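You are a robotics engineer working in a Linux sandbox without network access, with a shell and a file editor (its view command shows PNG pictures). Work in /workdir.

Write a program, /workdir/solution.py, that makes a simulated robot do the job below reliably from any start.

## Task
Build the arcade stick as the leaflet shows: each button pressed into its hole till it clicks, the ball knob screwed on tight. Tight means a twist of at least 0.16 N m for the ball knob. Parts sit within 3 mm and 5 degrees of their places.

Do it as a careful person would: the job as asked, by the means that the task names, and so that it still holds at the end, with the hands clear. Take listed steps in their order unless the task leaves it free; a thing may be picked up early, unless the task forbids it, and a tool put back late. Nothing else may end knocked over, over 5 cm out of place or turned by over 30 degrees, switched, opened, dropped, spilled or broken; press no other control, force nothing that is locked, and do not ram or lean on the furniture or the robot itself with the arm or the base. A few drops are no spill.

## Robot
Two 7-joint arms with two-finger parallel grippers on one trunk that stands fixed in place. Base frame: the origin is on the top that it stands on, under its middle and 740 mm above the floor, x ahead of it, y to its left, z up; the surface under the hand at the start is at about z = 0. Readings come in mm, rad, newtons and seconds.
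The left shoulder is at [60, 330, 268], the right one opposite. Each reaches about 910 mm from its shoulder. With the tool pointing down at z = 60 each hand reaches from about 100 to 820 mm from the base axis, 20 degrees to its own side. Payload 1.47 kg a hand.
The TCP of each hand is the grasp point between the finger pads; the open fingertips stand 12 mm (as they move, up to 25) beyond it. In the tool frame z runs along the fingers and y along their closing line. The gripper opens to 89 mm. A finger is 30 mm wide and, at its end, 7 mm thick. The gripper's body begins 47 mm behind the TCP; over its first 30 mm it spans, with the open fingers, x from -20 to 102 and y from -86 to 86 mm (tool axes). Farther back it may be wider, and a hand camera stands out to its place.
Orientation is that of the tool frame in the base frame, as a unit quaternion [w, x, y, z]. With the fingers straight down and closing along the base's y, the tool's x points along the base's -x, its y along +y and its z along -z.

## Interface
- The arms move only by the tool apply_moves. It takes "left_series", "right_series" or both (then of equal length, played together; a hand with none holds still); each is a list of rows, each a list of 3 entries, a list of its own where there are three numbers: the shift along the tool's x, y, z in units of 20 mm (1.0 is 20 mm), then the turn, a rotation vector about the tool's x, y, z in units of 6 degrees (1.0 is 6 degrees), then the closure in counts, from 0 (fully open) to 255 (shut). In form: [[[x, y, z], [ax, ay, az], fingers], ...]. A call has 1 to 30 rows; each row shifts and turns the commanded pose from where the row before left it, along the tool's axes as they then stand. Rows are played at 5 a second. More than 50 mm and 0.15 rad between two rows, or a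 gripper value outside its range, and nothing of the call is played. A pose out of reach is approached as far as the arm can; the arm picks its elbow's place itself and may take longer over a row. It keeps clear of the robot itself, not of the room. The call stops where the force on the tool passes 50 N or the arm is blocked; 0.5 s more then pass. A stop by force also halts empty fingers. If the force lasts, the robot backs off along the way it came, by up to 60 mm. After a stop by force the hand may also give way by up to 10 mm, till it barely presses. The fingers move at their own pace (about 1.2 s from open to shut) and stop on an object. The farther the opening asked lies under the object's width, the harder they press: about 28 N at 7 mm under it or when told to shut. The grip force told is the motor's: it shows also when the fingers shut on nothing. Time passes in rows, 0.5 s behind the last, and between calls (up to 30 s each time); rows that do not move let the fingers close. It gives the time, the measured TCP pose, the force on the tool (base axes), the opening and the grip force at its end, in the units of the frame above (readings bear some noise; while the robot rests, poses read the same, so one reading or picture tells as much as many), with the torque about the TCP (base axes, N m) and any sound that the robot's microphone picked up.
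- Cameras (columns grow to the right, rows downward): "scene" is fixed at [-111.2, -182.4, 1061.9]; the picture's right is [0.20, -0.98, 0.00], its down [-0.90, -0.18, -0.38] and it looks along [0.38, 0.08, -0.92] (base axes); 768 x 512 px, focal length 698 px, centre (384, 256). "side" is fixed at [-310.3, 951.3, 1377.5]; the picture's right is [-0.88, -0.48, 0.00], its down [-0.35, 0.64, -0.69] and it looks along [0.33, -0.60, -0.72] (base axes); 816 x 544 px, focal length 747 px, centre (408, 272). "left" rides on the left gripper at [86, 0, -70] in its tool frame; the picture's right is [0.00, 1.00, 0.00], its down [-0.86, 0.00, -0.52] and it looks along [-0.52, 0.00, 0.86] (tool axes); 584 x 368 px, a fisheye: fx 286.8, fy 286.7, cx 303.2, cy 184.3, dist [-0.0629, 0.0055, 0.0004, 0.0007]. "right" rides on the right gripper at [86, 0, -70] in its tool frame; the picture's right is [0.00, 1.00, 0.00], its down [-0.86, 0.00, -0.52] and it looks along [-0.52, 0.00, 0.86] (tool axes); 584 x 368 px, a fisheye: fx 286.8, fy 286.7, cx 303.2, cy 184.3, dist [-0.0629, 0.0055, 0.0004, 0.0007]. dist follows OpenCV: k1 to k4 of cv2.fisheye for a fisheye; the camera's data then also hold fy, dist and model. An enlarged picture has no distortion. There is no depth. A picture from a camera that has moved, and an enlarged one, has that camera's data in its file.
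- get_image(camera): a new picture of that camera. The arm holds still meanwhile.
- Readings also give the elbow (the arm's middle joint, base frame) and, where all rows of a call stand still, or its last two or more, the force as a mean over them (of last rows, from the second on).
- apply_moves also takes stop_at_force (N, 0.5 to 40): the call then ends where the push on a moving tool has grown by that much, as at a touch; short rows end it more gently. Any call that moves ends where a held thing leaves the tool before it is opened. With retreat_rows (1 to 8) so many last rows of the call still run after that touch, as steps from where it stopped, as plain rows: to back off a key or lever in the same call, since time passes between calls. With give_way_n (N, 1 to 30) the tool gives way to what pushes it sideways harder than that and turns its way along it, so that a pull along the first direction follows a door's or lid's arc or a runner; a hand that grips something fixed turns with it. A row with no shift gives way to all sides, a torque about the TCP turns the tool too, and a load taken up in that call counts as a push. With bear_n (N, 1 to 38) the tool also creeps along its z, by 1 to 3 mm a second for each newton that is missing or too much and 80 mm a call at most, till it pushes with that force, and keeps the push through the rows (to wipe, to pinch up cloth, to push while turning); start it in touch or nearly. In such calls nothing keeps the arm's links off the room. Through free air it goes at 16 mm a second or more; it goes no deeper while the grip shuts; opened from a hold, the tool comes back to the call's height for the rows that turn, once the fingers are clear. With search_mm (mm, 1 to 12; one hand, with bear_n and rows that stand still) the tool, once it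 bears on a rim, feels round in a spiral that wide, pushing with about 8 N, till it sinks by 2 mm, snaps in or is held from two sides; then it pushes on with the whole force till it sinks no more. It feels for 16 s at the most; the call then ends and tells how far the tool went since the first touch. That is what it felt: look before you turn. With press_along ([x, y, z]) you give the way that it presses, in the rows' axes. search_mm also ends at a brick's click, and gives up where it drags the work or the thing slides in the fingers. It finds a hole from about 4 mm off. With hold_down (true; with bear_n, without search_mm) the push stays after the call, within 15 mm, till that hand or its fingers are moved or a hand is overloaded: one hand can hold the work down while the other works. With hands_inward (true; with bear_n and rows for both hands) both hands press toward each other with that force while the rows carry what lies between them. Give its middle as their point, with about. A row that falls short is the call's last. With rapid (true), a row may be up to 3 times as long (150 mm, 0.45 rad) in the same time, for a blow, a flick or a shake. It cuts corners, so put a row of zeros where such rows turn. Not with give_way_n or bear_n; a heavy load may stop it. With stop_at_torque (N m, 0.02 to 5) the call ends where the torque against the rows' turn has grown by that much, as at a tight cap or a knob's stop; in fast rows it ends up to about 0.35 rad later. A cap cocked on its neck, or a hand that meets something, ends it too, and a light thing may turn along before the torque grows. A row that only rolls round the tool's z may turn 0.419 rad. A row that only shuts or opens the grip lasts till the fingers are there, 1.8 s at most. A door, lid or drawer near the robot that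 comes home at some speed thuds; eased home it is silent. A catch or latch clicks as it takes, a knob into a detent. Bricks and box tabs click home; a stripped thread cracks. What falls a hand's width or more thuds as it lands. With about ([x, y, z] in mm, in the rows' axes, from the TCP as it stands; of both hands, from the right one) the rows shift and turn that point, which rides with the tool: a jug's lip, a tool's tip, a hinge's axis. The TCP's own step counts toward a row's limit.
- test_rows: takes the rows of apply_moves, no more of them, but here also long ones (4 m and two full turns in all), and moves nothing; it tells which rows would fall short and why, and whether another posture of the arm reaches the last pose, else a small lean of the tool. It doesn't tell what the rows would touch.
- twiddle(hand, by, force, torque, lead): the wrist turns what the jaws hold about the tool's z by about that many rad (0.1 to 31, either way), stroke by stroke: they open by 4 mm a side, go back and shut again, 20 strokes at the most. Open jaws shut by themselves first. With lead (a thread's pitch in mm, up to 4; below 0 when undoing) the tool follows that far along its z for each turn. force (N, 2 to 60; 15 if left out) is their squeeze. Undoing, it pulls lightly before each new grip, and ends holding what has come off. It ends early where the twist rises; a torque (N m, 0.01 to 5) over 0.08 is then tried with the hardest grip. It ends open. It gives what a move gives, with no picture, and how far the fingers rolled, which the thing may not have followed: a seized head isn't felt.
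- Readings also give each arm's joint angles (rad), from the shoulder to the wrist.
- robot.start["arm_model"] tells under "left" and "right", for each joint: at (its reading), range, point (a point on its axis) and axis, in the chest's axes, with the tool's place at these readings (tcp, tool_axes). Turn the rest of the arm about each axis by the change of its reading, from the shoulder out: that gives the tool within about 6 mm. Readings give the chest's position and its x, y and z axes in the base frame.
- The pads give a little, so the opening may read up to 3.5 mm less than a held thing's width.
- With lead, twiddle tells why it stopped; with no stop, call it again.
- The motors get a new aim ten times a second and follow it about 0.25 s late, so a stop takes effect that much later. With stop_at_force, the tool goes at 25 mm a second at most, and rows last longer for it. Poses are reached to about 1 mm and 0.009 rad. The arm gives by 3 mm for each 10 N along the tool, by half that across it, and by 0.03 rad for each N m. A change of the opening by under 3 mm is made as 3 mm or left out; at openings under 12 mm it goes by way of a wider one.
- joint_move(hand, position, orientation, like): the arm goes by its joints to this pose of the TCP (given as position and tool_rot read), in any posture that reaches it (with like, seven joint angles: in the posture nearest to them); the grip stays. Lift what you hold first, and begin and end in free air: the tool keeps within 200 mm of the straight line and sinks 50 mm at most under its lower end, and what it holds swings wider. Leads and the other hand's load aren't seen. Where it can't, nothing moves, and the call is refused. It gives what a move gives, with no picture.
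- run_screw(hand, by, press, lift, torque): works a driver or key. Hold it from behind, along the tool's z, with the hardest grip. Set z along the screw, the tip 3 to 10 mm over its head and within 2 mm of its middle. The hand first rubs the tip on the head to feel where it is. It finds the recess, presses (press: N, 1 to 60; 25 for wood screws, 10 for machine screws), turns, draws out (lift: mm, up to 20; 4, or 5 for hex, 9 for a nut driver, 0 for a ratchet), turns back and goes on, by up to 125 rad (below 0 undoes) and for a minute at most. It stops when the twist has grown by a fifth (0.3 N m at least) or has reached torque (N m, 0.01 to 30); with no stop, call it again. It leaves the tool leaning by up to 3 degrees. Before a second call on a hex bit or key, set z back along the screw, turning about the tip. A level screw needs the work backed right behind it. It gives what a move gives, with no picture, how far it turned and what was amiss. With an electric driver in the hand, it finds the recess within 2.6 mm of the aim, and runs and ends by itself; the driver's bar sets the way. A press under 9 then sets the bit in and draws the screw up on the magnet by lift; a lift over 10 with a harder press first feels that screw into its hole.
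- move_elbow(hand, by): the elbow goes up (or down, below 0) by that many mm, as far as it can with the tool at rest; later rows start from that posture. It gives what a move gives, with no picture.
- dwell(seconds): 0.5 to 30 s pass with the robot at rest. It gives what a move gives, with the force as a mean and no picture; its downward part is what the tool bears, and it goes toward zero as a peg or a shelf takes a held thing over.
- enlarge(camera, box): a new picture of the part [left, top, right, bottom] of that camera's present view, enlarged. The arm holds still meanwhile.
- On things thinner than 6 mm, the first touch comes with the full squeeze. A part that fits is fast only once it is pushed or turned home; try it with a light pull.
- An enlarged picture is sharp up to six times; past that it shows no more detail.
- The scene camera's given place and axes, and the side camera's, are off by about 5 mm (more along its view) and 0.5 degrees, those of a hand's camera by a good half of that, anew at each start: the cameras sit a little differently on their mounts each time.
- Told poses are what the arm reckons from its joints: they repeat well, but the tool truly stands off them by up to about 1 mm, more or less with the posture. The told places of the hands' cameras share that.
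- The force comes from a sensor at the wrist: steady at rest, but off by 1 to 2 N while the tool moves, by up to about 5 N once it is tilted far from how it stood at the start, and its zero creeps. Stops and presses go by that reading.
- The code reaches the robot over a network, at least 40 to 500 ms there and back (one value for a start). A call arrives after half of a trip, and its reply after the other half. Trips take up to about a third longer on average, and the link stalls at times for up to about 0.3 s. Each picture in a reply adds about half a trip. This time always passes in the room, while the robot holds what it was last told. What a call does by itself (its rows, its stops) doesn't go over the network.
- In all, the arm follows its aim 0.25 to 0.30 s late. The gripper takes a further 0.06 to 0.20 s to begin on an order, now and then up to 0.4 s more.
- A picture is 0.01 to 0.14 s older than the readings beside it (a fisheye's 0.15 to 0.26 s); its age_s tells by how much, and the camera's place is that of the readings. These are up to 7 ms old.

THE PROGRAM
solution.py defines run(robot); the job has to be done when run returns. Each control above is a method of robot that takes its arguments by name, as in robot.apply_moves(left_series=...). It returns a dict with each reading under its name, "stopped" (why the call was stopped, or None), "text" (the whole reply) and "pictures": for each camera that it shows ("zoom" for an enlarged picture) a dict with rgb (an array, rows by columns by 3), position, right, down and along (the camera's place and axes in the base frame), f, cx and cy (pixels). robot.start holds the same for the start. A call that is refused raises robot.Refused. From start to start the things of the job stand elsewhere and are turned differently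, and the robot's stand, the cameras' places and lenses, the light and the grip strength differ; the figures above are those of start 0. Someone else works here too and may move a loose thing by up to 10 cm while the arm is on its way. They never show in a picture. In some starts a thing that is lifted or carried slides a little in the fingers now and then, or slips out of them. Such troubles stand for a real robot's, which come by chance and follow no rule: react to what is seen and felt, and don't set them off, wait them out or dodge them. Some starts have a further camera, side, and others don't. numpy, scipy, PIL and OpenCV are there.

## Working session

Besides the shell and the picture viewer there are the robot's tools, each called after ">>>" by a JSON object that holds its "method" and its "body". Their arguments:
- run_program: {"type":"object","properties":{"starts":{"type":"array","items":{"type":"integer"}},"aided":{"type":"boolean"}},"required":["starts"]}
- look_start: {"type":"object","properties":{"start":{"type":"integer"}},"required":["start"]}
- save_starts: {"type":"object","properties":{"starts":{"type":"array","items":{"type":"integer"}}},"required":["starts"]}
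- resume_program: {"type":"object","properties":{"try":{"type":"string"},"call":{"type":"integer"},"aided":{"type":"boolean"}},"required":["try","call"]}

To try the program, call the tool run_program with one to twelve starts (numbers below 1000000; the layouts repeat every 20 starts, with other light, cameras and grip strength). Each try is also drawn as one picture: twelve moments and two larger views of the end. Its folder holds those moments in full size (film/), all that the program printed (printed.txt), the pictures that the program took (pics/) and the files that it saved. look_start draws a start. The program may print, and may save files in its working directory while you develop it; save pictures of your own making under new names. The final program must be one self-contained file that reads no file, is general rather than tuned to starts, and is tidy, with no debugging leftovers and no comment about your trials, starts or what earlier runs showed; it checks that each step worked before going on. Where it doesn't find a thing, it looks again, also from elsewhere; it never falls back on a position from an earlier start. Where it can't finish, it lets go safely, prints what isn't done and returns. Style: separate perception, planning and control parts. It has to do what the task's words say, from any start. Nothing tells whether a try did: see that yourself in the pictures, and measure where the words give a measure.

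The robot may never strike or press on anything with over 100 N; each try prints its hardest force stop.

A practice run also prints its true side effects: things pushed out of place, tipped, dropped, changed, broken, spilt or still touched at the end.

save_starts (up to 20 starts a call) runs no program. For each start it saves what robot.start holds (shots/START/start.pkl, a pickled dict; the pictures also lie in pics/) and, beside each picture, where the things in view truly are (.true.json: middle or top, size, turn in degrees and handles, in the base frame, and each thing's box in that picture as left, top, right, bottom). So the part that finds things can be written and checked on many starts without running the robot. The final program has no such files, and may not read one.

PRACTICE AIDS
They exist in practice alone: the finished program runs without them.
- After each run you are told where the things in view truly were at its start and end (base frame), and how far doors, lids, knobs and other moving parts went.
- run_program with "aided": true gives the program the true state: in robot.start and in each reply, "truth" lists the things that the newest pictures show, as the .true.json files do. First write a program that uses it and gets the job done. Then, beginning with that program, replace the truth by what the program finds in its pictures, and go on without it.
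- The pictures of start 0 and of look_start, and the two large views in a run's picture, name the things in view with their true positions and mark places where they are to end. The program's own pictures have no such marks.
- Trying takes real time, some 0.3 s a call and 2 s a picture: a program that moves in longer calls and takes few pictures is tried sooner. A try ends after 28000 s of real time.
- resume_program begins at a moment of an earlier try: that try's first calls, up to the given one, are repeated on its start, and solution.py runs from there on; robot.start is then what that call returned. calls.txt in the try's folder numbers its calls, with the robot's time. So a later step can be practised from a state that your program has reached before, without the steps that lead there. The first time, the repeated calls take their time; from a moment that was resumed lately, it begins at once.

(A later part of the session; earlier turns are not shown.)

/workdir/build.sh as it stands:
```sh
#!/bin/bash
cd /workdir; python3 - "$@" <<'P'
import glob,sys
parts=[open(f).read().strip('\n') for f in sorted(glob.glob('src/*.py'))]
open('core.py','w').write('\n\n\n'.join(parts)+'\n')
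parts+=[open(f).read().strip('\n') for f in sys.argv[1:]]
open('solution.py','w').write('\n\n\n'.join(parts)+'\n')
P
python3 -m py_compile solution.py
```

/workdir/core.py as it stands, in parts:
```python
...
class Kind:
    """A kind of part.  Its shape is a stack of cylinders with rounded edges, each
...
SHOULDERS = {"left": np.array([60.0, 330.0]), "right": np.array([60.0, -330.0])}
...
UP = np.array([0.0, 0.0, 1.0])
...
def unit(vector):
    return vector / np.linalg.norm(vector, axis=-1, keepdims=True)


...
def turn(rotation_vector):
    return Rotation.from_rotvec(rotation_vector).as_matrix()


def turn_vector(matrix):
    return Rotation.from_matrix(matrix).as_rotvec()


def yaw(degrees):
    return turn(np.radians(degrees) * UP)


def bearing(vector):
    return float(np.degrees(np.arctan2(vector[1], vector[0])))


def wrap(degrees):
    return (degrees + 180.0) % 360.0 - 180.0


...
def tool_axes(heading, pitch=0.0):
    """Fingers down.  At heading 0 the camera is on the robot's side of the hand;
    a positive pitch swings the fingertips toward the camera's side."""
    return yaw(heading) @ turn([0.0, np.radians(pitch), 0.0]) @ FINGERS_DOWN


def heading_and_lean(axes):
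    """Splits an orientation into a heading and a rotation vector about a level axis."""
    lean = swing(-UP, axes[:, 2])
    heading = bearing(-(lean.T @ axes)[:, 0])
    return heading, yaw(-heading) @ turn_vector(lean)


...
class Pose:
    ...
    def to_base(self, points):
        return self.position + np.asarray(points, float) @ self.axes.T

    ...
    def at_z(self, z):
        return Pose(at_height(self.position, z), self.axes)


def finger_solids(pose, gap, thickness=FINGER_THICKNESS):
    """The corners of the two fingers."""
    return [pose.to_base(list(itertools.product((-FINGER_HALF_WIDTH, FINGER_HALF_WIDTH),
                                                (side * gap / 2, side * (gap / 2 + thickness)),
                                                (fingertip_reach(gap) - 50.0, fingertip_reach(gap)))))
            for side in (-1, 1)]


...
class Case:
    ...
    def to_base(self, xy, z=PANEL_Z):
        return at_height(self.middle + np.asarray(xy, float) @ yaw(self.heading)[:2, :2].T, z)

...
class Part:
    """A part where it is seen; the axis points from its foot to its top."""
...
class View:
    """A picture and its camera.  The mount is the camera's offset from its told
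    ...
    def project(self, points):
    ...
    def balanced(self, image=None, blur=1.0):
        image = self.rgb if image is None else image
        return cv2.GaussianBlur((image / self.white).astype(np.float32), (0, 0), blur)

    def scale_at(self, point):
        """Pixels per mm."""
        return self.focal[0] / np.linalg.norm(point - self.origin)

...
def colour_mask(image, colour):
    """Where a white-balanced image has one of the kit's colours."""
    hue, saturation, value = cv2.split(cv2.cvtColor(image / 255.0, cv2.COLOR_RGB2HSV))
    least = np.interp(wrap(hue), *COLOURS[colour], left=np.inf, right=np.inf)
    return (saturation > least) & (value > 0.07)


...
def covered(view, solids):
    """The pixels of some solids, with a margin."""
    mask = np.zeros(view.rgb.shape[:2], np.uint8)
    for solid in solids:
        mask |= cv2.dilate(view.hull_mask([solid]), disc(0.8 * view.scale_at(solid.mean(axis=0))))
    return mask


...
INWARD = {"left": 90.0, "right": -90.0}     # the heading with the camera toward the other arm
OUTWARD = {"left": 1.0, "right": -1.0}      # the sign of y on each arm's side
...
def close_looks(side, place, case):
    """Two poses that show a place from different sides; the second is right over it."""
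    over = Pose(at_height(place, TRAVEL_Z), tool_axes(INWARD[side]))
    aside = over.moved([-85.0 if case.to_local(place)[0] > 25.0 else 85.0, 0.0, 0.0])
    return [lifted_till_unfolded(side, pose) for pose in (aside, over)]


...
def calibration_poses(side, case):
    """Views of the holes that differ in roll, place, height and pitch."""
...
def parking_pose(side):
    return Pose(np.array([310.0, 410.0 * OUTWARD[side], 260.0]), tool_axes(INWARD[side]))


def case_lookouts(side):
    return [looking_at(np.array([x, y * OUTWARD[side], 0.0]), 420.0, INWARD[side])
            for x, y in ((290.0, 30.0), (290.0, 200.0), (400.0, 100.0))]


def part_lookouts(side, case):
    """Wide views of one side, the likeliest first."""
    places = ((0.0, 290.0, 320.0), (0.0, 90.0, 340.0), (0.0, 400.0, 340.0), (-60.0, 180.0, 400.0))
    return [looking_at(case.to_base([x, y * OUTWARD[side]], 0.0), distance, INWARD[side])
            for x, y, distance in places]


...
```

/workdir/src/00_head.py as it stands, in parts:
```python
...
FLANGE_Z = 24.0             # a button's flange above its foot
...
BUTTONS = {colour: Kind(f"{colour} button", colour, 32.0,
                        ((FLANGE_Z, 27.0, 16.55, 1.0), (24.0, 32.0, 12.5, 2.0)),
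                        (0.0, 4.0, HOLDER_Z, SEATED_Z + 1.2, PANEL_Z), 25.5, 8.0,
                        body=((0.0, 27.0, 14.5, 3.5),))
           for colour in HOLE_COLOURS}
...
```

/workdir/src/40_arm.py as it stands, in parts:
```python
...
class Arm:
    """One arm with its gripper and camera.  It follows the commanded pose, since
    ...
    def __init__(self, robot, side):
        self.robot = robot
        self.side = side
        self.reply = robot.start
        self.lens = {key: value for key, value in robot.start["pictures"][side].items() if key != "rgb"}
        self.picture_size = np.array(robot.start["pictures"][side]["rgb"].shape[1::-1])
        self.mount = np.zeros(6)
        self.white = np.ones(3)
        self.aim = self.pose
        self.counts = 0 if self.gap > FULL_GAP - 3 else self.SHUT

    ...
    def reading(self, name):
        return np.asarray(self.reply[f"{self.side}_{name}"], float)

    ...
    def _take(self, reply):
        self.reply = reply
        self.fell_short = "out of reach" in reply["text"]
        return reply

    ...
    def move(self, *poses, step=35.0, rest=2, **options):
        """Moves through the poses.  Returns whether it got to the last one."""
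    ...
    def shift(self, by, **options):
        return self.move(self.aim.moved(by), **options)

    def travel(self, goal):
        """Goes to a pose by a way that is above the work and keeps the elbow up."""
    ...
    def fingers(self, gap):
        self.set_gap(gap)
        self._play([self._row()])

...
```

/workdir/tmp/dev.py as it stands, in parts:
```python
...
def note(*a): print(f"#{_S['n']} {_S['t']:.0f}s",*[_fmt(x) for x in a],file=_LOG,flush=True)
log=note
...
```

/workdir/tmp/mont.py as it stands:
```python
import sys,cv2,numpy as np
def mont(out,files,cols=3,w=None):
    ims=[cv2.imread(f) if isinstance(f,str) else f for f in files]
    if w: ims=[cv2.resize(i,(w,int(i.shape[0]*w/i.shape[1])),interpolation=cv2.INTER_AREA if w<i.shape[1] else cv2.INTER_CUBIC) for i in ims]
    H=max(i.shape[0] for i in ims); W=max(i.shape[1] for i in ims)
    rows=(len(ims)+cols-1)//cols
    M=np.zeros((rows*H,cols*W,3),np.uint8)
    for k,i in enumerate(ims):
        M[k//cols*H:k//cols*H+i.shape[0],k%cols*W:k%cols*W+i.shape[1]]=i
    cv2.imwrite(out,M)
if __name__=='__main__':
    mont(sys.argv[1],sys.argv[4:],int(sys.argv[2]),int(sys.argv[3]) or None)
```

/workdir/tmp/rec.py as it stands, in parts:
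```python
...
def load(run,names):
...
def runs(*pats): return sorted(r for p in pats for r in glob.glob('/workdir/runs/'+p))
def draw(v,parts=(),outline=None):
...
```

```bash
cd /workdir
cat > src/32_posture.py <<'E'
class ArmModel:
    """An arm's joints, for choosing postures with the elbow up over the line from the
    shoulder to the hand.  Left to itself the elbow may swing out sideways, into the room."""

    def __init__(self, start, side):
        model = start["arm_model"][side]
        chest = Pose(np.asarray(start["chest position"], float), np.transpose(start["chest axes"]))
        self.side = side
        self.at = np.array(model["at"])
        self.limits = np.array(model["range"])
        self.points = chest.to_base(model["point"])
        self.axes = unit(np.array(model["axis"]) @ chest.axes.T)
        self.tool = Pose(chest.to_base(model["tcp"]), chest.axes @ np.transpose(model["tool_axes"]))

    def pose(self, joints):
        position, axes = self.tool.position, self.tool.axes
        turns = turn(self.axes * (joints - self.at)[:, None])
        for point, rotation in zip(self.points[::-1], turns[::-1]):
            position, axes = point + rotation @ (position - point), rotation @ axes
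        return Pose(position, axes)

    def posture(self, pose):
        """The joint angles for a pose with the upper arm unrolled, or None."""
        ahead = bearing(pose.position[:2] - SHOULDERS[self.side])

        def errors(free):
            reached = self.pose(np.insert(free, 2, 0.0))
            return np.append((reached.position - pose.position) / 300.0, turn_vector(reached.axes @ pose.axes.T))

        guess = np.array([np.radians(ahead), -0.2, 2.3, 0.0, 1.0, 0.0])
        guess[5] = np.radians(wrap(heading_and_lean(self.pose(np.insert(guess, 2, 0.0)).axes)[0]
                                   - heading_and_lean(pose.axes)[0])) * -self.axes[6][2]
        fit = least_squares(errors, guess, method="lm")
        joints = np.insert(fit.x, 2, 0.0)
        joints[6] = np.radians(wrap(np.degrees(joints[6])))
        inside = np.all((joints > self.limits[:, 0] + 0.06) & (joints < self.limits[:, 1] - 0.06))
        return joints if inside and fit.cost < 1e-6 else None
E
./build.sh && cat > tmp/v6.py <<'E'
from rec import *
import time
np.set_printoptions(precision=2,suppress=True,linewidth=150)
s=pickle.load(open('shots/10/start.pkl','rb'))
print([k for k in s if 'chest' in k])
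for side in('left','right'):
    m=ArmModel(s,side); print(m.at,m.axes[6], m.tool.position, s[side+'_position'])
    case=Case(np.array([282.,60]),0.)
    P=[parking_pose(side),*calibration_poses(side,case),*case_lookouts(side),*part_lookouts(side,case),*close_looks(side,np.array([215,279*OUTWARD[side],0]),case),Pose(np.array([215,300*OUTWARD[side],45]),tool_axes(INWARD[side]))]
    t=time.time(); Q=[m.posture(p) for p in P]; print((time.time()-t)/len(P))
    if side=='right':
        for p,q in zip(P,Q): print(p.position,q)
    worst=[]
    for (p,q),(r,u) in itertools.combinations([(p,q) for p,q in zip(P[:-1],Q[:-1]) if q is not None],2):
        z=min(m.pose(q+(u-q)*k).position[2] for k in np.linspace(0,1,11)); worst.append(z-min(p.position[2],r.position[2]))
    print(np.sort(worst)[:8])
E
python3 tmp/v6.py; python3 -c "
import pickle
for k in (0,5):
    s=pickle.load(open(f'shots/{k}/start.pkl','rb')); print(s['arm_model']['left']['tool_axes'], s['left_tool_rot'], s['left_joint angles'], s['arm_model']['left']['at'])"
```

```text
['chest position', 'chest axes']
[ 1.17 -0.73 -0.68  2.26 -0.44  1.5  -2.49] [ 0. -0.  1.] [379.9 264.  312.1] [379.8, 263.9, 312.1]
0.007756078944486731
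[-2.5 -0.  -0.  -0.  -0.  -0.  -0.  -0. ]
[ 0.12  0.08  0.41  1.64 -0.03  1.43 -2.62] [-0. -0. -1.] [498.2 -89.1 338.8] [498.3, -89.6, 338.9]
0.005734415615306181
[ 310. -410.  260.] [-0.31 -0.76  0.    2.58  0.    1.32 -1.88]
[286.25   3.   187.  ] [ 0.97 -0.17  0.    2.35  0.    0.96 -2.17]
[286.25   3.   187.  ] [ 0.97 -0.17  0.    2.35  0.    0.96 -0.6 ]
[286.25   3.   187.  ] [ 0.97 -0.17  0.    2.35  0.    0.96  0.97]
[356.25 -17.   152.  ] [ 0.81 -0.03  0.    2.31  0.    0.86 -0.76]
[216.25 -17.   152.  ] [ 1.11 -0.3   0.    2.58  0.    0.86 -0.46]
[286.25 -34.48 177.64] [ 0.79 -0.49  0.    2.79  0.75  0.56 -1.36]
[290.   -67.48 315.64] [ 0.6  -0.73  0.    2.55  0.51  1.06 -1.17]
[ 290.   -237.48  315.64] [-0.15 -0.88  0.    2.56  0.54  1.55 -1.76]
[ 400.   -137.48  315.64] [ 0.23 -0.44  0.    2.32  0.57  1.19 -1.54]
[ 282.   -267.48  215.64] [-0.25 -0.87  0.    2.82  0.54  1.37 -1.98]
[282.   -67.48 235.64] [ 0.66 -0.71  0.    2.76  0.59  0.83 -1.26]
[ 282.   -377.48  235.64] [-0.66 -0.65  0.    2.61  0.42  1.54 -2.33]
[ 222.   -157.48  295.64] [ 0.31 -1.18  0.    2.78  0.52  1.39 -1.31]
[ 300. -279.  145.] [ 0.21 -0.73  0.    2.9   0.    0.97 -1.36]
[ 215. -279.  145.] None
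[ 215. -300.   45.] None
[-8.88 -2.52 -0.67 -0.   -0.   -0.   -0.   -0.  ]
[[-1.0, 0.0018, 0.0007], [0.0018, 1.0, 0.001], [-0.0007, 0.001, -1.0]] [0.0, 0.001, 1.0, 0.001] [0.73, -0.239, -0.065, 2.124, -0.016, 1.257, -2.473] [0.72885, -0.23841, -0.06493, 2.12459, -0.01641, 1.25611, -2.47243]
[[-1.0, -0.0007, 0.0012], [-0.0007, 1.0, 0.0008], [-0.0012, 0.0008, -1.0]] [-0.001, 0.0, 1.0, 0.0] [1.077, -0.567, -0.436, 2.232, -0.23, 1.438, -2.407] [1.07757, -0.56723, -0.43616, 2.23158, -0.23073, 1.43867, -2.40663]
```

```bash
cd /workdir && sed -i 's/+ 0.06) \& (joints < self.limits\[:, 1\] - 0.06/+ 0.04) \& (joints < self.limits[:, 1] - 0.04/' src/32_posture.py && cat > tmp/e20.py <<'E'
def experiment(robot):
    case=Case(np.array([282.,60]),0.)
    def jm(arm,m,p):
        q=m.posture(p)
        if q is None: note('none',p.position); return
        t=_S['t']
        try: r=arm._take(robot.joint_move(hand=arm.side,position=p.position.tolist(),orientation=np.roll(Rotation.from_matrix(p.axes).as_quat(),1).tolist(),like=q.tolist()))
        except robot.Refused as e: note('refused',str(e)[:200]); return
        arm.aim=p
        note('jm',round(_S['t']-t,1),'err',arm.pose.position-p.position,np.degrees(turn_vector(arm.pose.axes@p.axes.T)),'dq',arm.reading('joint angles')-q,'elbow',arm.reading('elbow'))
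        return r
    L,R=Arm(robot,'left'),Arm(robot,'right'); mL,mR=ArmModel(robot.start,'left'),ArmModel(robot.start,'right')
    r=jm(L,mL,parking_pose('left')); note(r['text'][:200].replace('\n','|'), [k for k in r if not k.startswith(('left','right'))])
    for p in [parking_pose('right'),*calibration_poses('right',case),part_lookouts('right',case)[0],*close_looks('right',np.array([215,-279,0]),case)]: jm(R,mR,p)
    R.shift(-20*UP); note('rows',R.pose.position-R.aim.position,R.reading('joint angles'),R.reading('elbow'))
    p=Pose(np.array([242.,-314,145]),tool_axes(-135,-12)); jm(R,mR,p)
    R.move(p.at_z(75)); note('rows',R.pose.position-R.aim.position,R.reading('joint angles'),R.reading('elbow'))
    R.move(p); note('rows',R.pose.position-R.aim.position,R.reading('joint angles'),R.reading('elbow'))
    g=Pose(np.array([272.,23,145]),tool_axes(-90))
    for k in (.25,.5,.75,1):
        R.move(Pose(p.position+k*(g.position-p.position),tool_axes(-135+45*k,-12+12*k))); note('rows',R.reading('joint angles'),R.reading('elbow'))
    R.fingers(30)
    jm(R,mR,parking_pose('right')); note(R.gap)
    jm(L,mL,Pose(np.array([340.,150,110]),tool_axes(90,60)))
    jm(L,mL,parking_pose('left'))
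    jm(R,mR,Pose(np.array([340.,-20,110]),tool_axes(-90,60)))
    jm(R,mR,Pose(np.array([340.,-20,110]),tool_axes(90,-30)))
    jm(R,mR,parking_pose('right'))
_run=experiment
E
./build.sh tmp/dev.py tmp/e20.py
```

```text
(no output)
```

>>> {"method": "run_program", "body": {"starts": [10], "aided": true}}

```text
start 10: the program ran to its end; ended at 55 s after 26 calls; force stops 0; side effects: none; picture: runs/018_start10/film.png
truly, at the start (base frame, mm): shaft sleeve middle [337.0, 346.0, 33.0], turned -90.0 degrees; dust washer middle [337.0, 282.0, 29.0], turned -90.0 degrees; green arcade button middle [215.0, 341.0, 20.0], turned -90.0 degrees; red arcade button middle [215.0, 279.0, 20.0], turned -90.0 degrees; yellow arcade button middle [273.0, 341.0, 20.0], turned -90.0 degrees; blue arcade button middle [273.0, 279.0, 20.0], turned -90.0 degrees; yellow arcade button middle [241.0, -316.0, 16.0], turned 165.0 degrees; blue arcade button middle [215.0, -221.0, 20.0], turned -90.0 degrees; red arcade button middle [273.0, -159.0, 20.0], turned -90.0 degrees; green arcade button middle [315.0, -324.0, 16.0], turned -28.0 degrees; ball knob middle [337.0, -190.0, 37.0], turned -90.0 degrees; arcade stick leaflet middle [566.0, -155.0, 133.0], turned -85.0 degrees; teal t-shirt middle [530.0, 184.0, 46.0], its own corners (two of the hem, then the upper outer ends) [[629.0, 141.0, 2.0], [597.0, 160.0, 2.0], [627.0, 223.0, 31.0], [626.0, 210.0, 4.0]], the middle of its top edge [472.0, 205.0, 79.0], 13% lying open; sleeve holder middle [277.0, 310.0, 16.0], turned -90.0 degrees; arcade stick case middle [282.0, 60.0, 45.0], turned -90.0 degrees; ball holder middle [277.0, -190.0, 14.0], turned -90.0 degrees
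truly, at the end (base frame, mm): shaft sleeve middle [337.0, 346.0, 33.0], turned -90.0 degrees; dust washer middle [337.0, 282.0, 29.0], turned -90.0 degrees; green arcade button middle [215.0, 341.0, 20.0], turned -90.0 degrees; red arcade button middle [215.0, 279.0, 20.0], turned -90.0 degrees; yellow arcade button middle [273.0, 341.0, 20.0], turned -90.0 degrees; blue arcade button middle [273.0, 279.0, 20.0], turned -90.0 degrees; yellow arcade button middle [241.0, -316.0, 16.0], turned 165.0 degrees; blue arcade button middle [215.0, -221.0, 20.0], turned -90.0 degrees; red arcade button middle [273.0, -159.0, 20.0], turned -90.0 degrees; green arcade button middle [315.0, -324.0, 16.0], turned -28.0 degrees; ball knob middle [337.0, -190.0, 37.0], turned -90.0 degrees; sleeve holder middle [277.0, 310.0, 16.0], turned -90.0 degrees; blue jack plug middle [217.0, -523.0, 7.0], turned 94.0 degrees; blue lead middle [344.0, -545.0, 3.0]; green jack plug middle [217.0, 548.0, 7.0], turned -101.0 degrees; green lead middle [344.0, 570.0, 3.0]
```

```bash
cd /workdir && cut -c1-260 runs/018_start10/log.txt
```

```text
#1 2s jm 2.5 err [-0.1,-0.2,0.4] [0.0,0.0,0.16] dq [-0.01,-0.0,0.01,-0.0,0.01,0.0,-0.01] elbow [-95.9,277.1,516.1]
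#1 2s time: 2.5|left_position: [309.9, 409.8, 260.4]|left_tool_rot: [0.0, 0.708, -0.706, 0.0]|left_force: [-0.2, -0.1, -0.1]|left_torque: [0.02, -0.03, 0.01]|left_finger_gap: 88.8|left_finger_force: 0.2|lef (stopped,text,time,chest position,chest axes,truth,pi
#2 4s jm 2.0 err [0.1,-0.3,-0.4] [0.0,-0.32,-0.16] dq [0.0,-0.01,-0.0,0.0,-0.0,-0.01,0.01] elbow [-98.1,-279.8,515.1]
#3 7s jm 2.3 err [-0.55,0.1,-0.6] [-0.11,-0.23,0.0] dq [-0.01,-0.0,0.01,0.0,-0.0,-0.0,0.0] elbow [59.9,-329.0,566.1]
#4 9s jm 2.6 err [-0.15,-0.3,0.0] [-0.16,-0.0,0.08] dq [-0.07,0.0,0.07,-0.0,0.01,0.0,-0.01] elbow [57.9,-327.0,566.0]
#5 12s jm 2.5 err [-0.55,0.0,-0.3] [-0.0,0.23,-0.34] dq [-0.05,0.0,0.04,-0.0,0.01,0.0,-0.0] elbow [59.1,-326.9,566.0]
#6 15s jm 2.8 err [-0.25,-0.1,0.3] [0.16,0.0,-0.08] dq [0.09,-0.0,-0.09,-0.0,-0.0,0.0,0.0] elbow [90.9,-298.8,562.0]
#7 16s jm 1.2 err [-0.25,-0.2,0.3] [0.08,-0.08,-0.08] dq [-0.03,-0.0,0.03,0.0,0.01,-0.0,-0.01] elbow [41.1,-362.2,563.0]
#8 18s jm 1.8 err [0.35,-0.02,0.26] [-0.02,-0.21,-0.14] dq [0.0,-0.0,0.0,0.0,-0.0,-0.01,0.0] elbow [-3.0,-394.9,552.2]
#9 20s jm 2.0 err [-0.1,0.28,-0.24] [0.0,-0.28,0.09] dq [0.0,-0.01,0.0,0.0,0.0,-0.0,-0.0] elbow [-125.0,-282.1,496.0]
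#10 21s jm 1.5 err [0.3,0.3,0.0] [0.32,0.16,-0.16] dq [0.01,0.0,-0.02,-0.0,-0.01,-0.0,0.01] elbow [-91.9,-366.2,521.0]
#11 23s jm 1.4 err [0.4,-0.4,-0.4] [-0.08,-0.24,-0.16] dq [0.01,-0.01,-0.01,0.0,-0.01,-0.0,0.02] elbow [-189.9,-415.9,405.1]
#12 24s rows [-0.35,-0.12,-0.33] [0.33,-1.26,-0.01,3.16,-0.01,1.25,-1.24] [-189.1,-416.1,407.2]
#13 25s jm 1.6 err [0.2,0.6,-0.1] [0.17,-0.13,-0.07] dq [0.0,-0.0,0.0,0.0,0.0,-0.0,0.0] elbow [-123.0,-371.1,498.9]
#14 27s rows [-0.28,-0.11,-0.0] [0.21,-0.66,0.0,3.06,-0.14,0.92,-0.48] [-75.0,-357.9,532.1]
#15 28s rows [-0.28,0.05,0.15] [0.22,-0.86,0.0,2.94,-0.12,1.24,-0.52] [-121.9,-370.9,500.0]
#16 30s rows [0.43,-0.73,0.13,2.88,0.02,1.13,-0.48] [-86.0,-388.9,521.0]
#17 31s rows [0.56,-0.53,0.23,2.75,0.08,1.0,-0.48] [-34.9,-374.2,547.1]
#18 33s rows [0.62,-0.31,0.3,2.59,0.09,0.9,-0.52] [17.2,-341.0,562.1]
#19 34s rows [0.66,-0.09,0.36,2.39,0.04,0.83,-0.57] [67.0,-300.9,564.1]
#21 38s jm 2.2 err [-0.6,-0.4,-0.1] [0.24,0.08,0.16] dq [-0.01,-0.0,0.0,-0.0,0.01,0.0,-0.01] elbow [-95.9,-278.2,515.9]
#21 38s 30.0
#22 41s jm 2.3 err [-0.1,-0.6,-0.6] [-0.09,0.0,0.0] dq [-0.01,0.0,0.01,0.0,0.0,-0.0,-0.0] elbow [82.9,329.9,565.0]
#23 43s jm 2.2 err [0.1,0.7,0.5] [0.0,0.16,-0.16] dq [-0.02,0.0,0.01,-0.0,0.01,0.0,-0.01] elbow [-95.0,277.1,517.0]
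#24 46s jm 2.8 err [-0.2,0.3,-0.3] [0.16,0.07,0.04] dq [-0.15,0.0,0.15,0.0,0.0,0.0,-0.0] elbow [105.0,-306.0,561.1]
#25 51s jm 5.3 err [0.0,-0.1,0.1] [0.08,-0.12,0.14] dq [-0.13,0.0,0.13,-0.0,0.02,0.01,-0.02] elbow [73.9,-310.9,565.0]
#26 55s jm 4.4 err [0.2,-0.3,-0.2] [0.16,0.16,-0.08] dq [-0.01,0.01,0.0,-0.0,0.0,0.0,-0.01] elbow [-94.9,-278.9,517.0]
```

```bash
cd /workdir && cat > src/25_edges.py <<'E'
# =============================================================================
# Perception: matching a part's outline to edges of any colour
# =============================================================================

def silhouette(view, part):
    """Points on a part along its outline in a view, and the outline's normals in the picture."""
    solids = part.solids()
    hulls = [cv2.convexHull(view.project(solid).astype(np.float32), returnPoints=False)[:, 0] for solid in solids]
    polygons = [view.project(solid[hull]).astype(np.float32) for solid, hull in zip(solids, hulls)]
    points, normals = [], []
    for solid, hull, polygon in zip(solids, hulls, polygons):
        loop = np.append(np.arange(len(hull)), 0)
        run = np.append(0.0, np.cumsum(np.linalg.norm(np.diff(polygon[loop], axis=0), axis=1)))
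        stops = np.arange(0.0, run[-1], 0.8 * view.scale_at(part.middle))
        line = np.column_stack([np.interp(stops, run, values) for values in solid[hull[loop]].T])
        pixels = view.project(line)
        along = unit(np.roll(pixels, -1, axis=0) - np.roll(pixels, 1, axis=0))
        bare = [all(other is polygon or cv2.pointPolygonTest(other, tuple(pixel), False) < 0 for other in polygons)
                for pixel in pixels.tolist()]
        points.append(line[bare])
        normals.append(along[bare, ::-1] * [1.0, -1.0])
    return np.vstack(points), np.vstack(normals)


class Edges:
    """The changes of colour in a view, apart from those on some ignored solids."""

    def __init__(self, view, ignored=()):
        self.view = view
        self.image = np.log(view.balanced(blur=0.5) + 25.0)
        self.free = (covered(view, ignored) == 0).astype(np.float32)

    def support(self, part, shifts, blur):
        """For each shift of a part, how well edges follow its outline: from 0 to 1."""
        scale = self.view.scale_at(part.middle)
        image = cv2.GaussianBlur(self.image, (0, 0), blur * scale) * blur * scale
        points, normals = silhouette(self.view, part)
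        pixels = self.view.project(points + shifts[:, None]).astype(np.float32)

        def at(values):
            return cv2.remap(values, pixels[..., 0], pixels[..., 1], cv2.INTER_LINEAR)

        right, down = (at(np.gradient(image, axis=axis)) for axis in (1, 0))
        across = np.linalg.norm(right * normals[:, :1] + down * normals[:, 1:], axis=-1)
        along = np.linalg.norm(right * normals[:, 1:] - down * normals[:, :1], axis=-1)
        strength = np.maximum(across - 1.5 * along, 0.0)
        free = at(self.free)
        return (free * strength / (strength + 0.06)).sum(axis=1) / np.maximum(free.sum(axis=1), 0.3 * len(points))


def match_part(edges, start, directions, reach):
    """Shifts a part along some directions to where edges follow it best.  Returns it and their support."""
    part = start
    for span, step, blur in ((reach, 0.7, 0.4), (1.5, 0.15, 0.2)):
        steps = np.arange(-round(span / step), round(span / step) + 1) * step
        shifts = np.array(list(itertools.product(steps, repeat=len(directions)))) @ directions
        support = np.mean([seen.support(part, shifts, blur) for seen in edges], axis=0)
        part = Part(part.kind, part.middle + shifts[support.argmax()], part.axis)
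    return part, float(support.max())
E
./build.sh && cat > tmp/v7.py <<'E'
from rec import *
import time
res={}; ims=[]
for run in runs(*sys.argv[1:]):
    for r in load(run,['locate_held']):
        v,e,tool,gap,known=r['args']
        T=sorted(r['truth']['T'],key=lambda t:np.linalg.norm(np.array(t[1])-e.middle))[0]
        true=tool.axes.T@(np.array(T[1])-e.middle)
        t=time.time()
        p,s=match_part([Edges(v,finger_solids(tool,gap))],e,tool.axes.T[[0,2]],9.0)
        d=tool.axes.T@(p.middle-e.middle)-true
        res.setdefault(e.kind.name,[]).append((d[0],d[2],s,time.time()-t))
        if np.hypot(d[0],d[2])>2.2 or np.hypot(true[0],true[2])>2.5:
            print(r['run'],r['n'],e.kind.name,d.round(1),round(s,2),true.round(1))
            ims.append(draw(v,[Part(e.kind,np.array(T[1],float),e.axis),p]))
for k,v in res.items():
    v=np.array(v); print(k,len(v),'median',np.median(v,axis=0).round(2),'mad',(1.48*np.median(abs(v-np.median(v,axis=0)),axis=0)).round(2),'min score',v[:,2].min().round(2))
if ims: mont('/workdir/tmp/m1.png',ims[:12],4,380)
E
python3 tmp/v7.py '015*' '017*' | tail -50
```

```text
017_start16 111 yellow button [-2.6  1.   2.3] 0.58 [ 0.1 -1.  -0.2]
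017_start16 142 yellow button [-2.2 -0.3  1.4] 0.56 [-0.5  0.3 -0.2]
017_start16 175 green button [-1.9 -0.4  1.8] 0.54 [-0.7  0.4  0.1]
017_start16 206 green button [-2.5  0.8  2.2] 0.56 [ 0.5 -0.8  0.4]
017_start16 236 blue button [-1.9  1.3  2.2] 0.54 [-0.  -1.3  0.2]
017_start16 270 blue button [-1.8 -0.3  2. ] 0.54 [-0.9  0.3  0.1]
017_start17 49 red button [-2.8 -0.3  1.3] 0.53 [-0.   0.3  0.2]
017_start17 119 yellow button [-2.2 -0.2  1.1] 0.62 [-0.2  0.2  0.1]
017_start17 151 yellow button [-3.3  0.1  2.5] 0.51 [-0.2 -0.1 -0.4]
017_start17 176 green button [-2.7 -0.   1.1] 0.53 [0.4 0.  0.5]
017_start17 211 green button [-2.7 -0.   2.8] 0.53 [ 0.2  0.  -0.2]
017_start17 245 blue button [-2.6 -0.1  1.6] 0.48 [0.1 0.1 0.5]
017_start17 284 blue button [-2.3  0.5  0.5] 0.56 [ 0.7 -0.5  0. ]
017_start18 49 red button [-2.  -0.5  1.5] 0.58 [-0.4  0.5  0.2]
017_start18 84 red button [-2.4 -0.6  1.6] 0.66 [ 1.   0.6 -0.4]
017_start18 110 yellow button [-3.   0.3  2.9] 0.56 [ 1.  -0.3 -0.8]
017_start18 144 yellow button [-2.1 -0.1  1.9] 0.55 [ 0.1  0.1 -0.4]
017_start18 213 green button [-3.8  0.   2.6] 0.56 [0.7 0.  0.4]
017_start18 243 blue button [-2.9 -0.2  2.7] 0.43 [ 0.5  0.2 -0.5]
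017_start19 50 red button [-2.1  0.4  1.5] 0.51 [ 0.2 -0.4 -0. ]
017_start19 85 red button [-2.3 -0.2  2.4] 0.65 [ 0.3  0.2 -0.3]
017_start19 116 yellow button [-2.2  0.   2. ] 0.53 [ 0.6 -0.   0.3]
017_start19 150 yellow button [-3.   0.3  2.2] 0.45 [ 0.5 -0.3 -0.4]
017_start19 183 green button [-1.8  0.3  1.9] 0.56 [ 1.1 -0.3  3. ]
017_start19 220 green button [-2.7  0.1  3.3] 0.43 [-0.2 -0.1 -0.6]
017_start19 251 blue button [-2.   0.4  2.2] 0.48 [ 0.  -0.4 -0.2]
017_start19 282 blue button [-2.9  0.1  1.6] 0.61 [ 0.4 -0.1  0.3]
017_start8 77 red button [-2.9  0.6  2.7] 0.65 [ 0.1 -0.6  0. ]
017_start8 111 yellow button [-2.8 -0.2  2.3] 0.57 [0.4 0.2 0.2]
017_start8 143 yellow button [-2.6 -0.1  1.8] 0.49 [ 1.1  0.1 -0.6]
017_start8 175 green button [-2.  -0.7  1.8] 0.54 [0.  0.7 0.3]
017_start8 223 green button [-1.6  0.1  2.1] 0.55 [ 0.2 -0.1 -0.4]
017_start8 256 blue button [-1.8 -0.5  2.5] 0.52 [ 0.4  0.5 -0.4]
017_start8 287 blue button [-2.  -0.4  1.2] 0.58 [0.4 0.4 0.2]
017_start9 50 red button [-2.7 -0.7  2. ] 0.56 [-0.5  0.7  0.1]
017_start9 85 red button [-2.8  0.4  2.1] 0.63 [ 0.8 -0.4 -0.2]
017_start9 115 yellow button [-1.8 -0.3  2.2] 0.54 [ 0.6  0.3 -0.6]
017_start9 149 yellow button [-2.6 -1.   2.4] 0.54 [-0.   1.  -0.5]
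017_start9 183 green button [-5.5 -0.4  5.4] 0.46 [-0.1  0.4 -0.5]
017_start9 219 green button [-2.3  0.5  2.6] 0.47 [-0.2 -0.5 -0.4]
017_start9 249 blue button [-2.1 -0.1  3. ] 0.43 [-0.1  0.1 -0.6]
017_start9 280 blue button [-3.3 -1.1  3. ] 0.5 [ 0.6  1.1 -0.5]
017_start9 315 shaft sleeve [-1.1 -0.9  2.1] 0.64 [-1.   0.9 -0.5]
red button 34 median [-2.46  2.13  0.6   0.05] mad [0.52 0.7  0.05 0.  ] min score 0.45
yellow button 33 median [-2.24  2.05  0.55  0.05] mad [0.68 0.38 0.02 0.  ] min score 0.37
green button 32 median [-2.37  2.4   0.54  0.05] mad [0.66 0.71 0.03 0.  ] min score 0.42
blue button 31 median [-2.29  2.1   0.54  0.05] mad [0.55 0.75 0.07 0.  ] min score 0.42
shaft sleeve 14 median [-0.71  1.15  0.73  0.04] mad [0.56 1.26 0.04 0.  ] min score 0.64
dust washer 10 median [ 0.33 -0.99  0.68  0.05] mad [0.85 0.51 0.05 0.  ] min score 0.5
ball knob 10 median [-0.5   0.68  0.6   0.05] mad [0.89 0.63 0.09 0.  ] min score 0.47
```

```bash
cd /workdir && cat > tmp/v8.py <<'E'
from rec import *
ims=[]
for run,ns in (('017_start9',(50,149)),('017_start18',(243,))):
    for r in load(run,['locate_held']):
        if r['n'] in ns:
            v,e,tool,gap,known=r['args']
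            im=cv2.resize(v.rgb[:,:,::-1],None,fx=1.5,fy=1.5,interpolation=cv2.INTER_CUBIC)
            P,_=silhouette(v,e)
            for q in v.project(P): cv2.circle(im,tuple(((q+.5)*1.5).round().astype(int).tolist()),1,(255,0,255),-1)
            ims.append(im[90:790,120:760])
mont('/workdir/tmp/m1.png',ims,3,640)
E
python3 tmp/v8.py
```

```text
(no output)
```

View /workdir/tmp/m1.png

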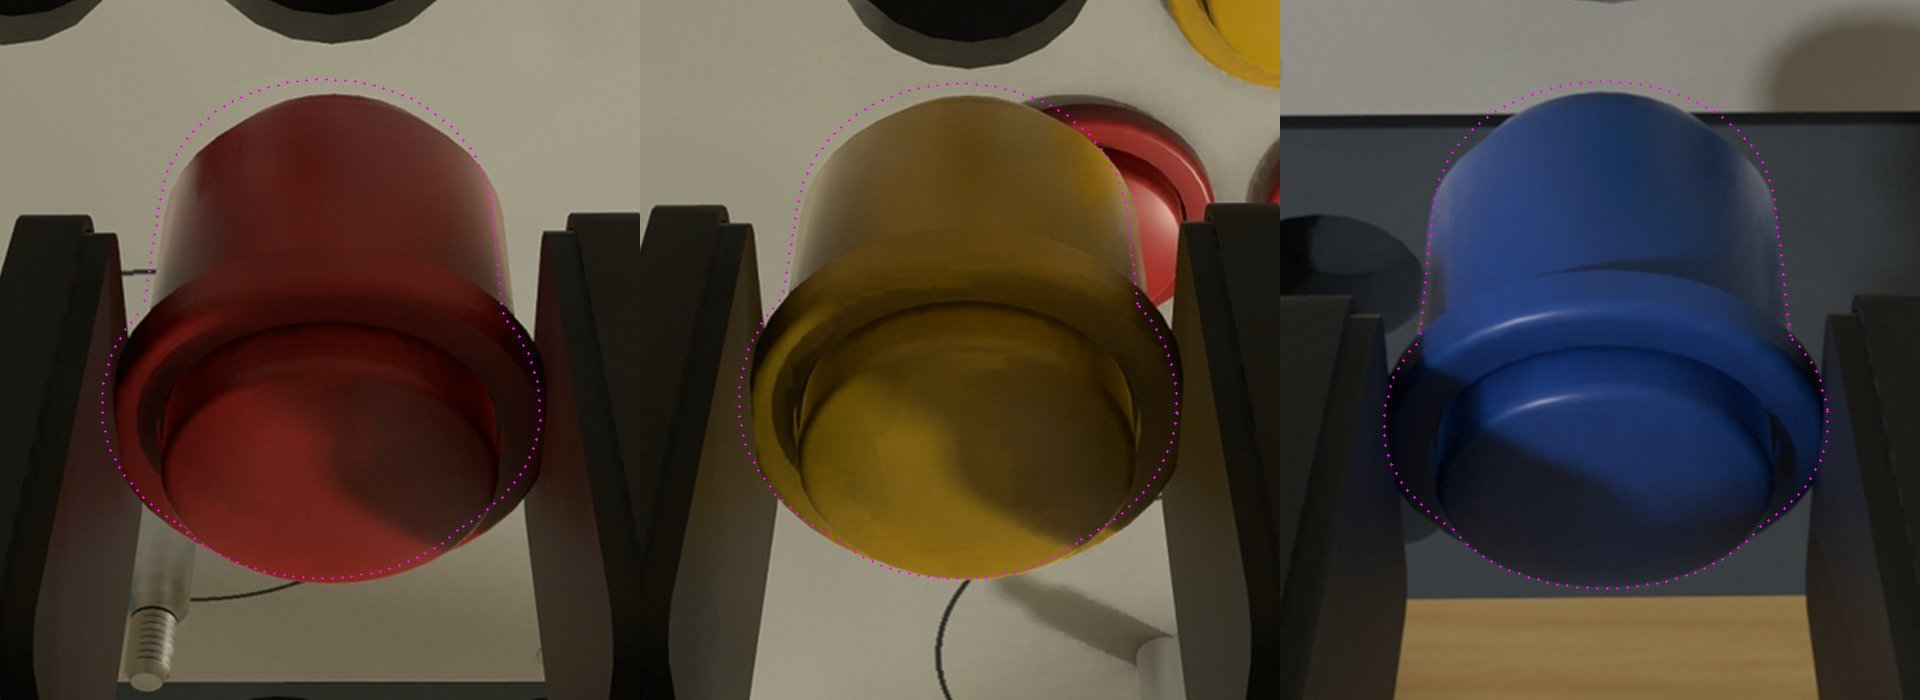

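```bash
cd /workdir && cat > tmp/v9.py <<'E'
from rec import *
from scipy.optimize import minimize
D=[]
for run in runs('015*','017*'):
    for k,r in enumerate(load(run,['locate_held'])):
        v,e,tool,gap,known=r['args']
        if not e.kind.body or (k+len(run)+int(run[-1]))%4: continue
        T=sorted(r['truth']['T'],key=lambda t:np.linalg.norm(np.array(t[1])-e.middle))[0]
        if np.linalg.norm(np.array(T[1])-e.middle)>2: continue
        E=Edges(v,finger_solids(tool,gap)); sc=v.scale_at(e.middle); im=cv2.GaussianBlur(E.image,(0,0),.2*sc)*.2*sc
        ray=unit(e.middle-v.origin); y=tool.axes[:,1]; s=np.arange(-1.2,1.21,.15)
        sh=np.array(list(itertools.product(s,s)))@np.array([y,np.cross(y,ray)])
        D.append((v,Part(e.kind,(e.middle+T[1])/2,e.axis),sh,E.free,np.gradient(im,axis=1),np.gradient(im,axis=0)))
print(len(D))
def score(x):
    z1,r1,r2,rf,pf,h,rc,pc=x
    K=Kind('b','red',32.,((24,27,rf,pf),(24,h,rc,pc)),(),0,0,((z1,27,r1,.3),(0,27,r2,.3)))
    S=[]
    for v,e,sh,fr,gx,gy in D:
        P,N=silhouette(v,Part(K,e.middle,e.axis)); px=v.project(P+sh[:,None]).astype(np.float32)
        at=lambda a:cv2.remap(a,px[...,0],px[...,1],cv2.INTER_LINEAR)
        a,b=at(gx),at(gy); st=np.maximum(np.linalg.norm(a*N[:,:1]+b*N[:,1:],axis=-1)-1.5*np.linalg.norm(a*N[:,1:]-b*N[:,:1],axis=-1),0); f=at(fr)
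        S.append(((f*st/(st+.06)).sum(1)/f.sum(1)).max())
    return -np.mean(S)
x=np.array([4.5,14.3,11,16.5,1,32,12.5,2.]); best=score(x); print(best)
for step in(.5,.5,.25,.25,.1):
    for i in range(8):
        for d in(step,-step):
            while True:
                y=x.copy(); y[i]+=d
                if y[4]>1.5 or min(y)<.1: break
                s=score(y)
                if s<best-2e-4: x,best=y,s
                else: break
    print(x.round(2),round(best,3),flush=True)
E
time python3 tmp/v9.py
```

```text
32
-0.6007914566084296
[ 4.  14.3 11.5 17.   0.5 32.  12.5  2. ] -0.7
[ 4.5 14.3 11.5 17.   0.5 32.  12.5  2. ] -0.703
[ 4.25 14.3  11.75 17.    0.75 32.   12.5   2.25] -0.714
[ 4.25 14.55 11.75 17.    0.75 32.   12.5   2.25] -0.719
[ 4.65 14.55 11.75 17.    0.75 32.   12.5   2.25] -0.727
real	0m20.973s
user	0m20.729s
sys	0m0.411s
```

```bash
cd /workdir && python3 - <<'P'
f='src/00_head.py'; s=open(f).read()
s=s.replace("((FLANGE_Z, 27.0, 16.55, 1.0), (24.0, 32.0, 12.5, 2.0))","((FLANGE_Z, 27.0, 17.0, 0.7), (FLANGE_Z, 32.0, 12.5, 2.2))")
s=s.replace("body=((0.0, 27.0, 14.5, 3.5),))","body=((4.5, 27.0, 14.5, 0.3), (0.0, 27.0, 11.75, 0.3)))")
open(f,'w').write(s)
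f='src/25_edges.py'; s=open(f).read()
i=s.index("def match_part")
s=s[:i]+'''def match_part(edges, start, directions, reaches):
    """Shifts a part along some directions to where edges follow it best.  Returns it and their support."""
    part = start
    for spans, step, blur in ((reaches, 0.7, 0.4), ([1.2] * len(reaches), 0.2, 0.2)):
        steps = [np.arange(-round(span / step), round(span / step) + 1) * step for span in spans]
        shifts = np.array(list(itertools.product(*steps))) @ directions
        support = np.mean([seen.support(part, shifts, blur) for seen in edges], axis=0)
        part = Part(part.kind, part.middle + shifts[support.argmax()], part.axis)
    return part, float(support.max())
'''
open(f,'w').write(s)
P
./build.sh; sed -i 's/e,tool.axes.T\[\[0,2\]\],9.0)/e,tool.axes.T,(10,.7,9))/' tmp/v7.py; python3 tmp/v7.py '015*' '017*' | tail -40
```

```text
015_start5 298 shaft sleeve [-1.8  0.7  2.5] 0.73 [-0.2 -0.7 -1.2]
015_start6 314 shaft sleeve [-1.6 -0.1  1.6] 0.74 [-0.2  0.3  0. ]
017_start11 185 green button [-1.3 -0.7  0.7] 0.67 [ 1.3 -0.   4. ]
017_start13 288 blue button [0.  0.3 0.5] 0.71 [6.5 0.6 4. ]
017_start19 183 green button [-0.4  0.5  0.7] 0.72 [ 1.1 -0.3  3. ]
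red button 34 median [-0.18  0.27  0.78  0.1 ] mad [0.6  0.41 0.07 0.  ] min score 0.64
yellow button 33 median [-0.14  0.33  0.71  0.1 ] mad [0.52 0.35 0.03 0.  ] min score 0.66
green button 32 median [0.   0.25 0.72 0.1 ] mad [0.48 0.4  0.02 0.  ] min score 0.67
blue button 31 median [0.14 0.   0.71 0.1 ] mad [0.61 0.59 0.07 0.  ] min score 0.62
shaft sleeve 14 median [-0.53  0.5   0.75  0.07] mad [0.89 0.89 0.03 0.  ] min score 0.71
dust washer 10 median [ 0.21 -1.01  0.75  0.09] mad [0.58 0.32 0.05 0.  ] min score 0.51
ball knob 10 median [-0.77  0.55  0.71  0.09] mad [0.68 0.37 0.01 0.  ] min score 0.67
```

```bash
cd /workdir; python3 - <<'P'
import json,glob
for s in (0,17):
    seen=set()
    for f in sorted(glob.glob(f'shots/{s}/pics/*.true.json')):
        d=json.load(open(f)); d=d if isinstance(d,list) else d.get('things',d)
        for t in d:
            if any(k in t['name'] for k in('leaflet','holder','shirt','plug','lead','case')) and t['name'] not in seen:
                seen.add(t['name']); print(s,{k:v for k,v in t.items() if k in('name','centre','size','yaw','tilt')})
P
```

```text
0 {'name': 'arcade stick leaflet', 'centre': [517.0, -357.0, 133.0], 'size': [420.0, 193.0, 265.0], 'yaw': -91.0, 'tilt': 0}
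0 {'name': 'teal t-shirt', 'centre': [530.0, 34.0, 46.0]}
0 {'name': 'sleeve holder', 'centre': [277.0, 160.0, 16.0], 'size': [130.0, 190.0, 32.0], 'yaw': -90.0, 'tilt': 0}
0 {'name': 'ball holder', 'centre': [277.0, -340.0, 14.0], 'size': [130.0, 190.0, 27.0], 'yaw': -90.0, 'tilt': 0}
0 {'name': 'arcade stick case', 'centre': [282.0, -90.0, 45.0], 'size': [300.0, 210.0, 89.0], 'yaw': -90.0, 'tilt': 0}
17 {'name': 'teal t-shirt', 'centre': [530.0, 184.0, 46.0]}
17 {'name': 'arcade stick leaflet', 'centre': [513.0, -180.0, 133.0], 'size': [420.0, 193.0, 265.0], 'yaw': -87.0, 'tilt': 0}
17 {'name': 'arcade stick case', 'centre': [282.0, 60.0, 45.0], 'size': [300.0, 210.0, 89.0], 'yaw': -90.0, 'tilt': 0}
17 {'name': 'sleeve holder', 'centre': [277.0, 310.0, 16.0], 'size': [130.0, 190.0, 32.0], 'yaw': -90.0, 'tilt': 0}
17 {'name': 'ball holder', 'centre': [277.0, -190.0, 14.0], 'size': [130.0, 190.0, 27.0], 'yaw': -90.0, 'tilt': 0}
```

View /workdir/start0/pics/000_side.png

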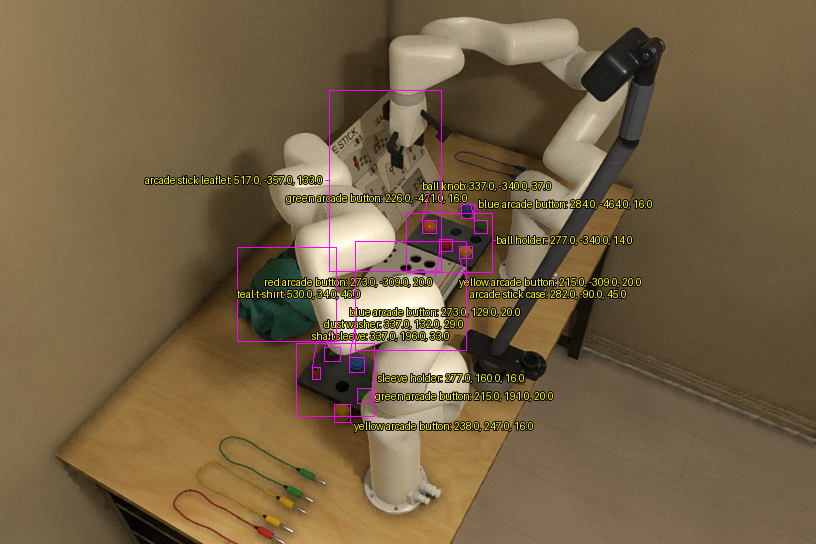

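```bash
cd /workdir && cat > tmp/v10.py <<'E'
from rec import *
import json
ims=[]
for s in range(20):
    st=pickle.load(open(f'shots/{s}/start.pkl','rb')); L=None
    for f in glob.glob(f'shots/{s}/pics/*.true.json'):
        d=json.load(open(f)); d=d if isinstance(d,list) else d.get('things',d)
        for t in d:
            if 'leaflet' in t['name']: L=t
    if L is None: print(s,'none'); continue
    R=yaw(L['yaw']+90); c=np.array(L['centre'])
    u,w=np.meshgrid(np.linspace(210,-210,480),np.linspace(1,-1,370))
    P=c+np.stack([w*92,u,w*131],-1)@R.T
    best=None
    for cam,p in st['pictures'].items():
        v=View(p); px=v.project(P).astype(np.float32); im=cv2.remap(v.rgb,px[...,0],px[...,1],cv2.INTER_CUBIC)
        sc=sum(colour_mask(cv2.GaussianBlur(im,(0,0),1).astype(np.float32),k).mean()**.5 for k in('red','green','blue'))*(cam=='scene' or .9)
        if cam=='scene' or (cam=='side' and best is None): best=(sc,im)
    im=best[1][:,:,::-1].copy(); cv2.putText(im,str(s),(5,25),0,.9,(255,0,255),2); ims.append(im)
mont('/workdir/tmp/m1.png',ims,5,390)
E
python3 tmp/v10.py
```

```text
15 none
```

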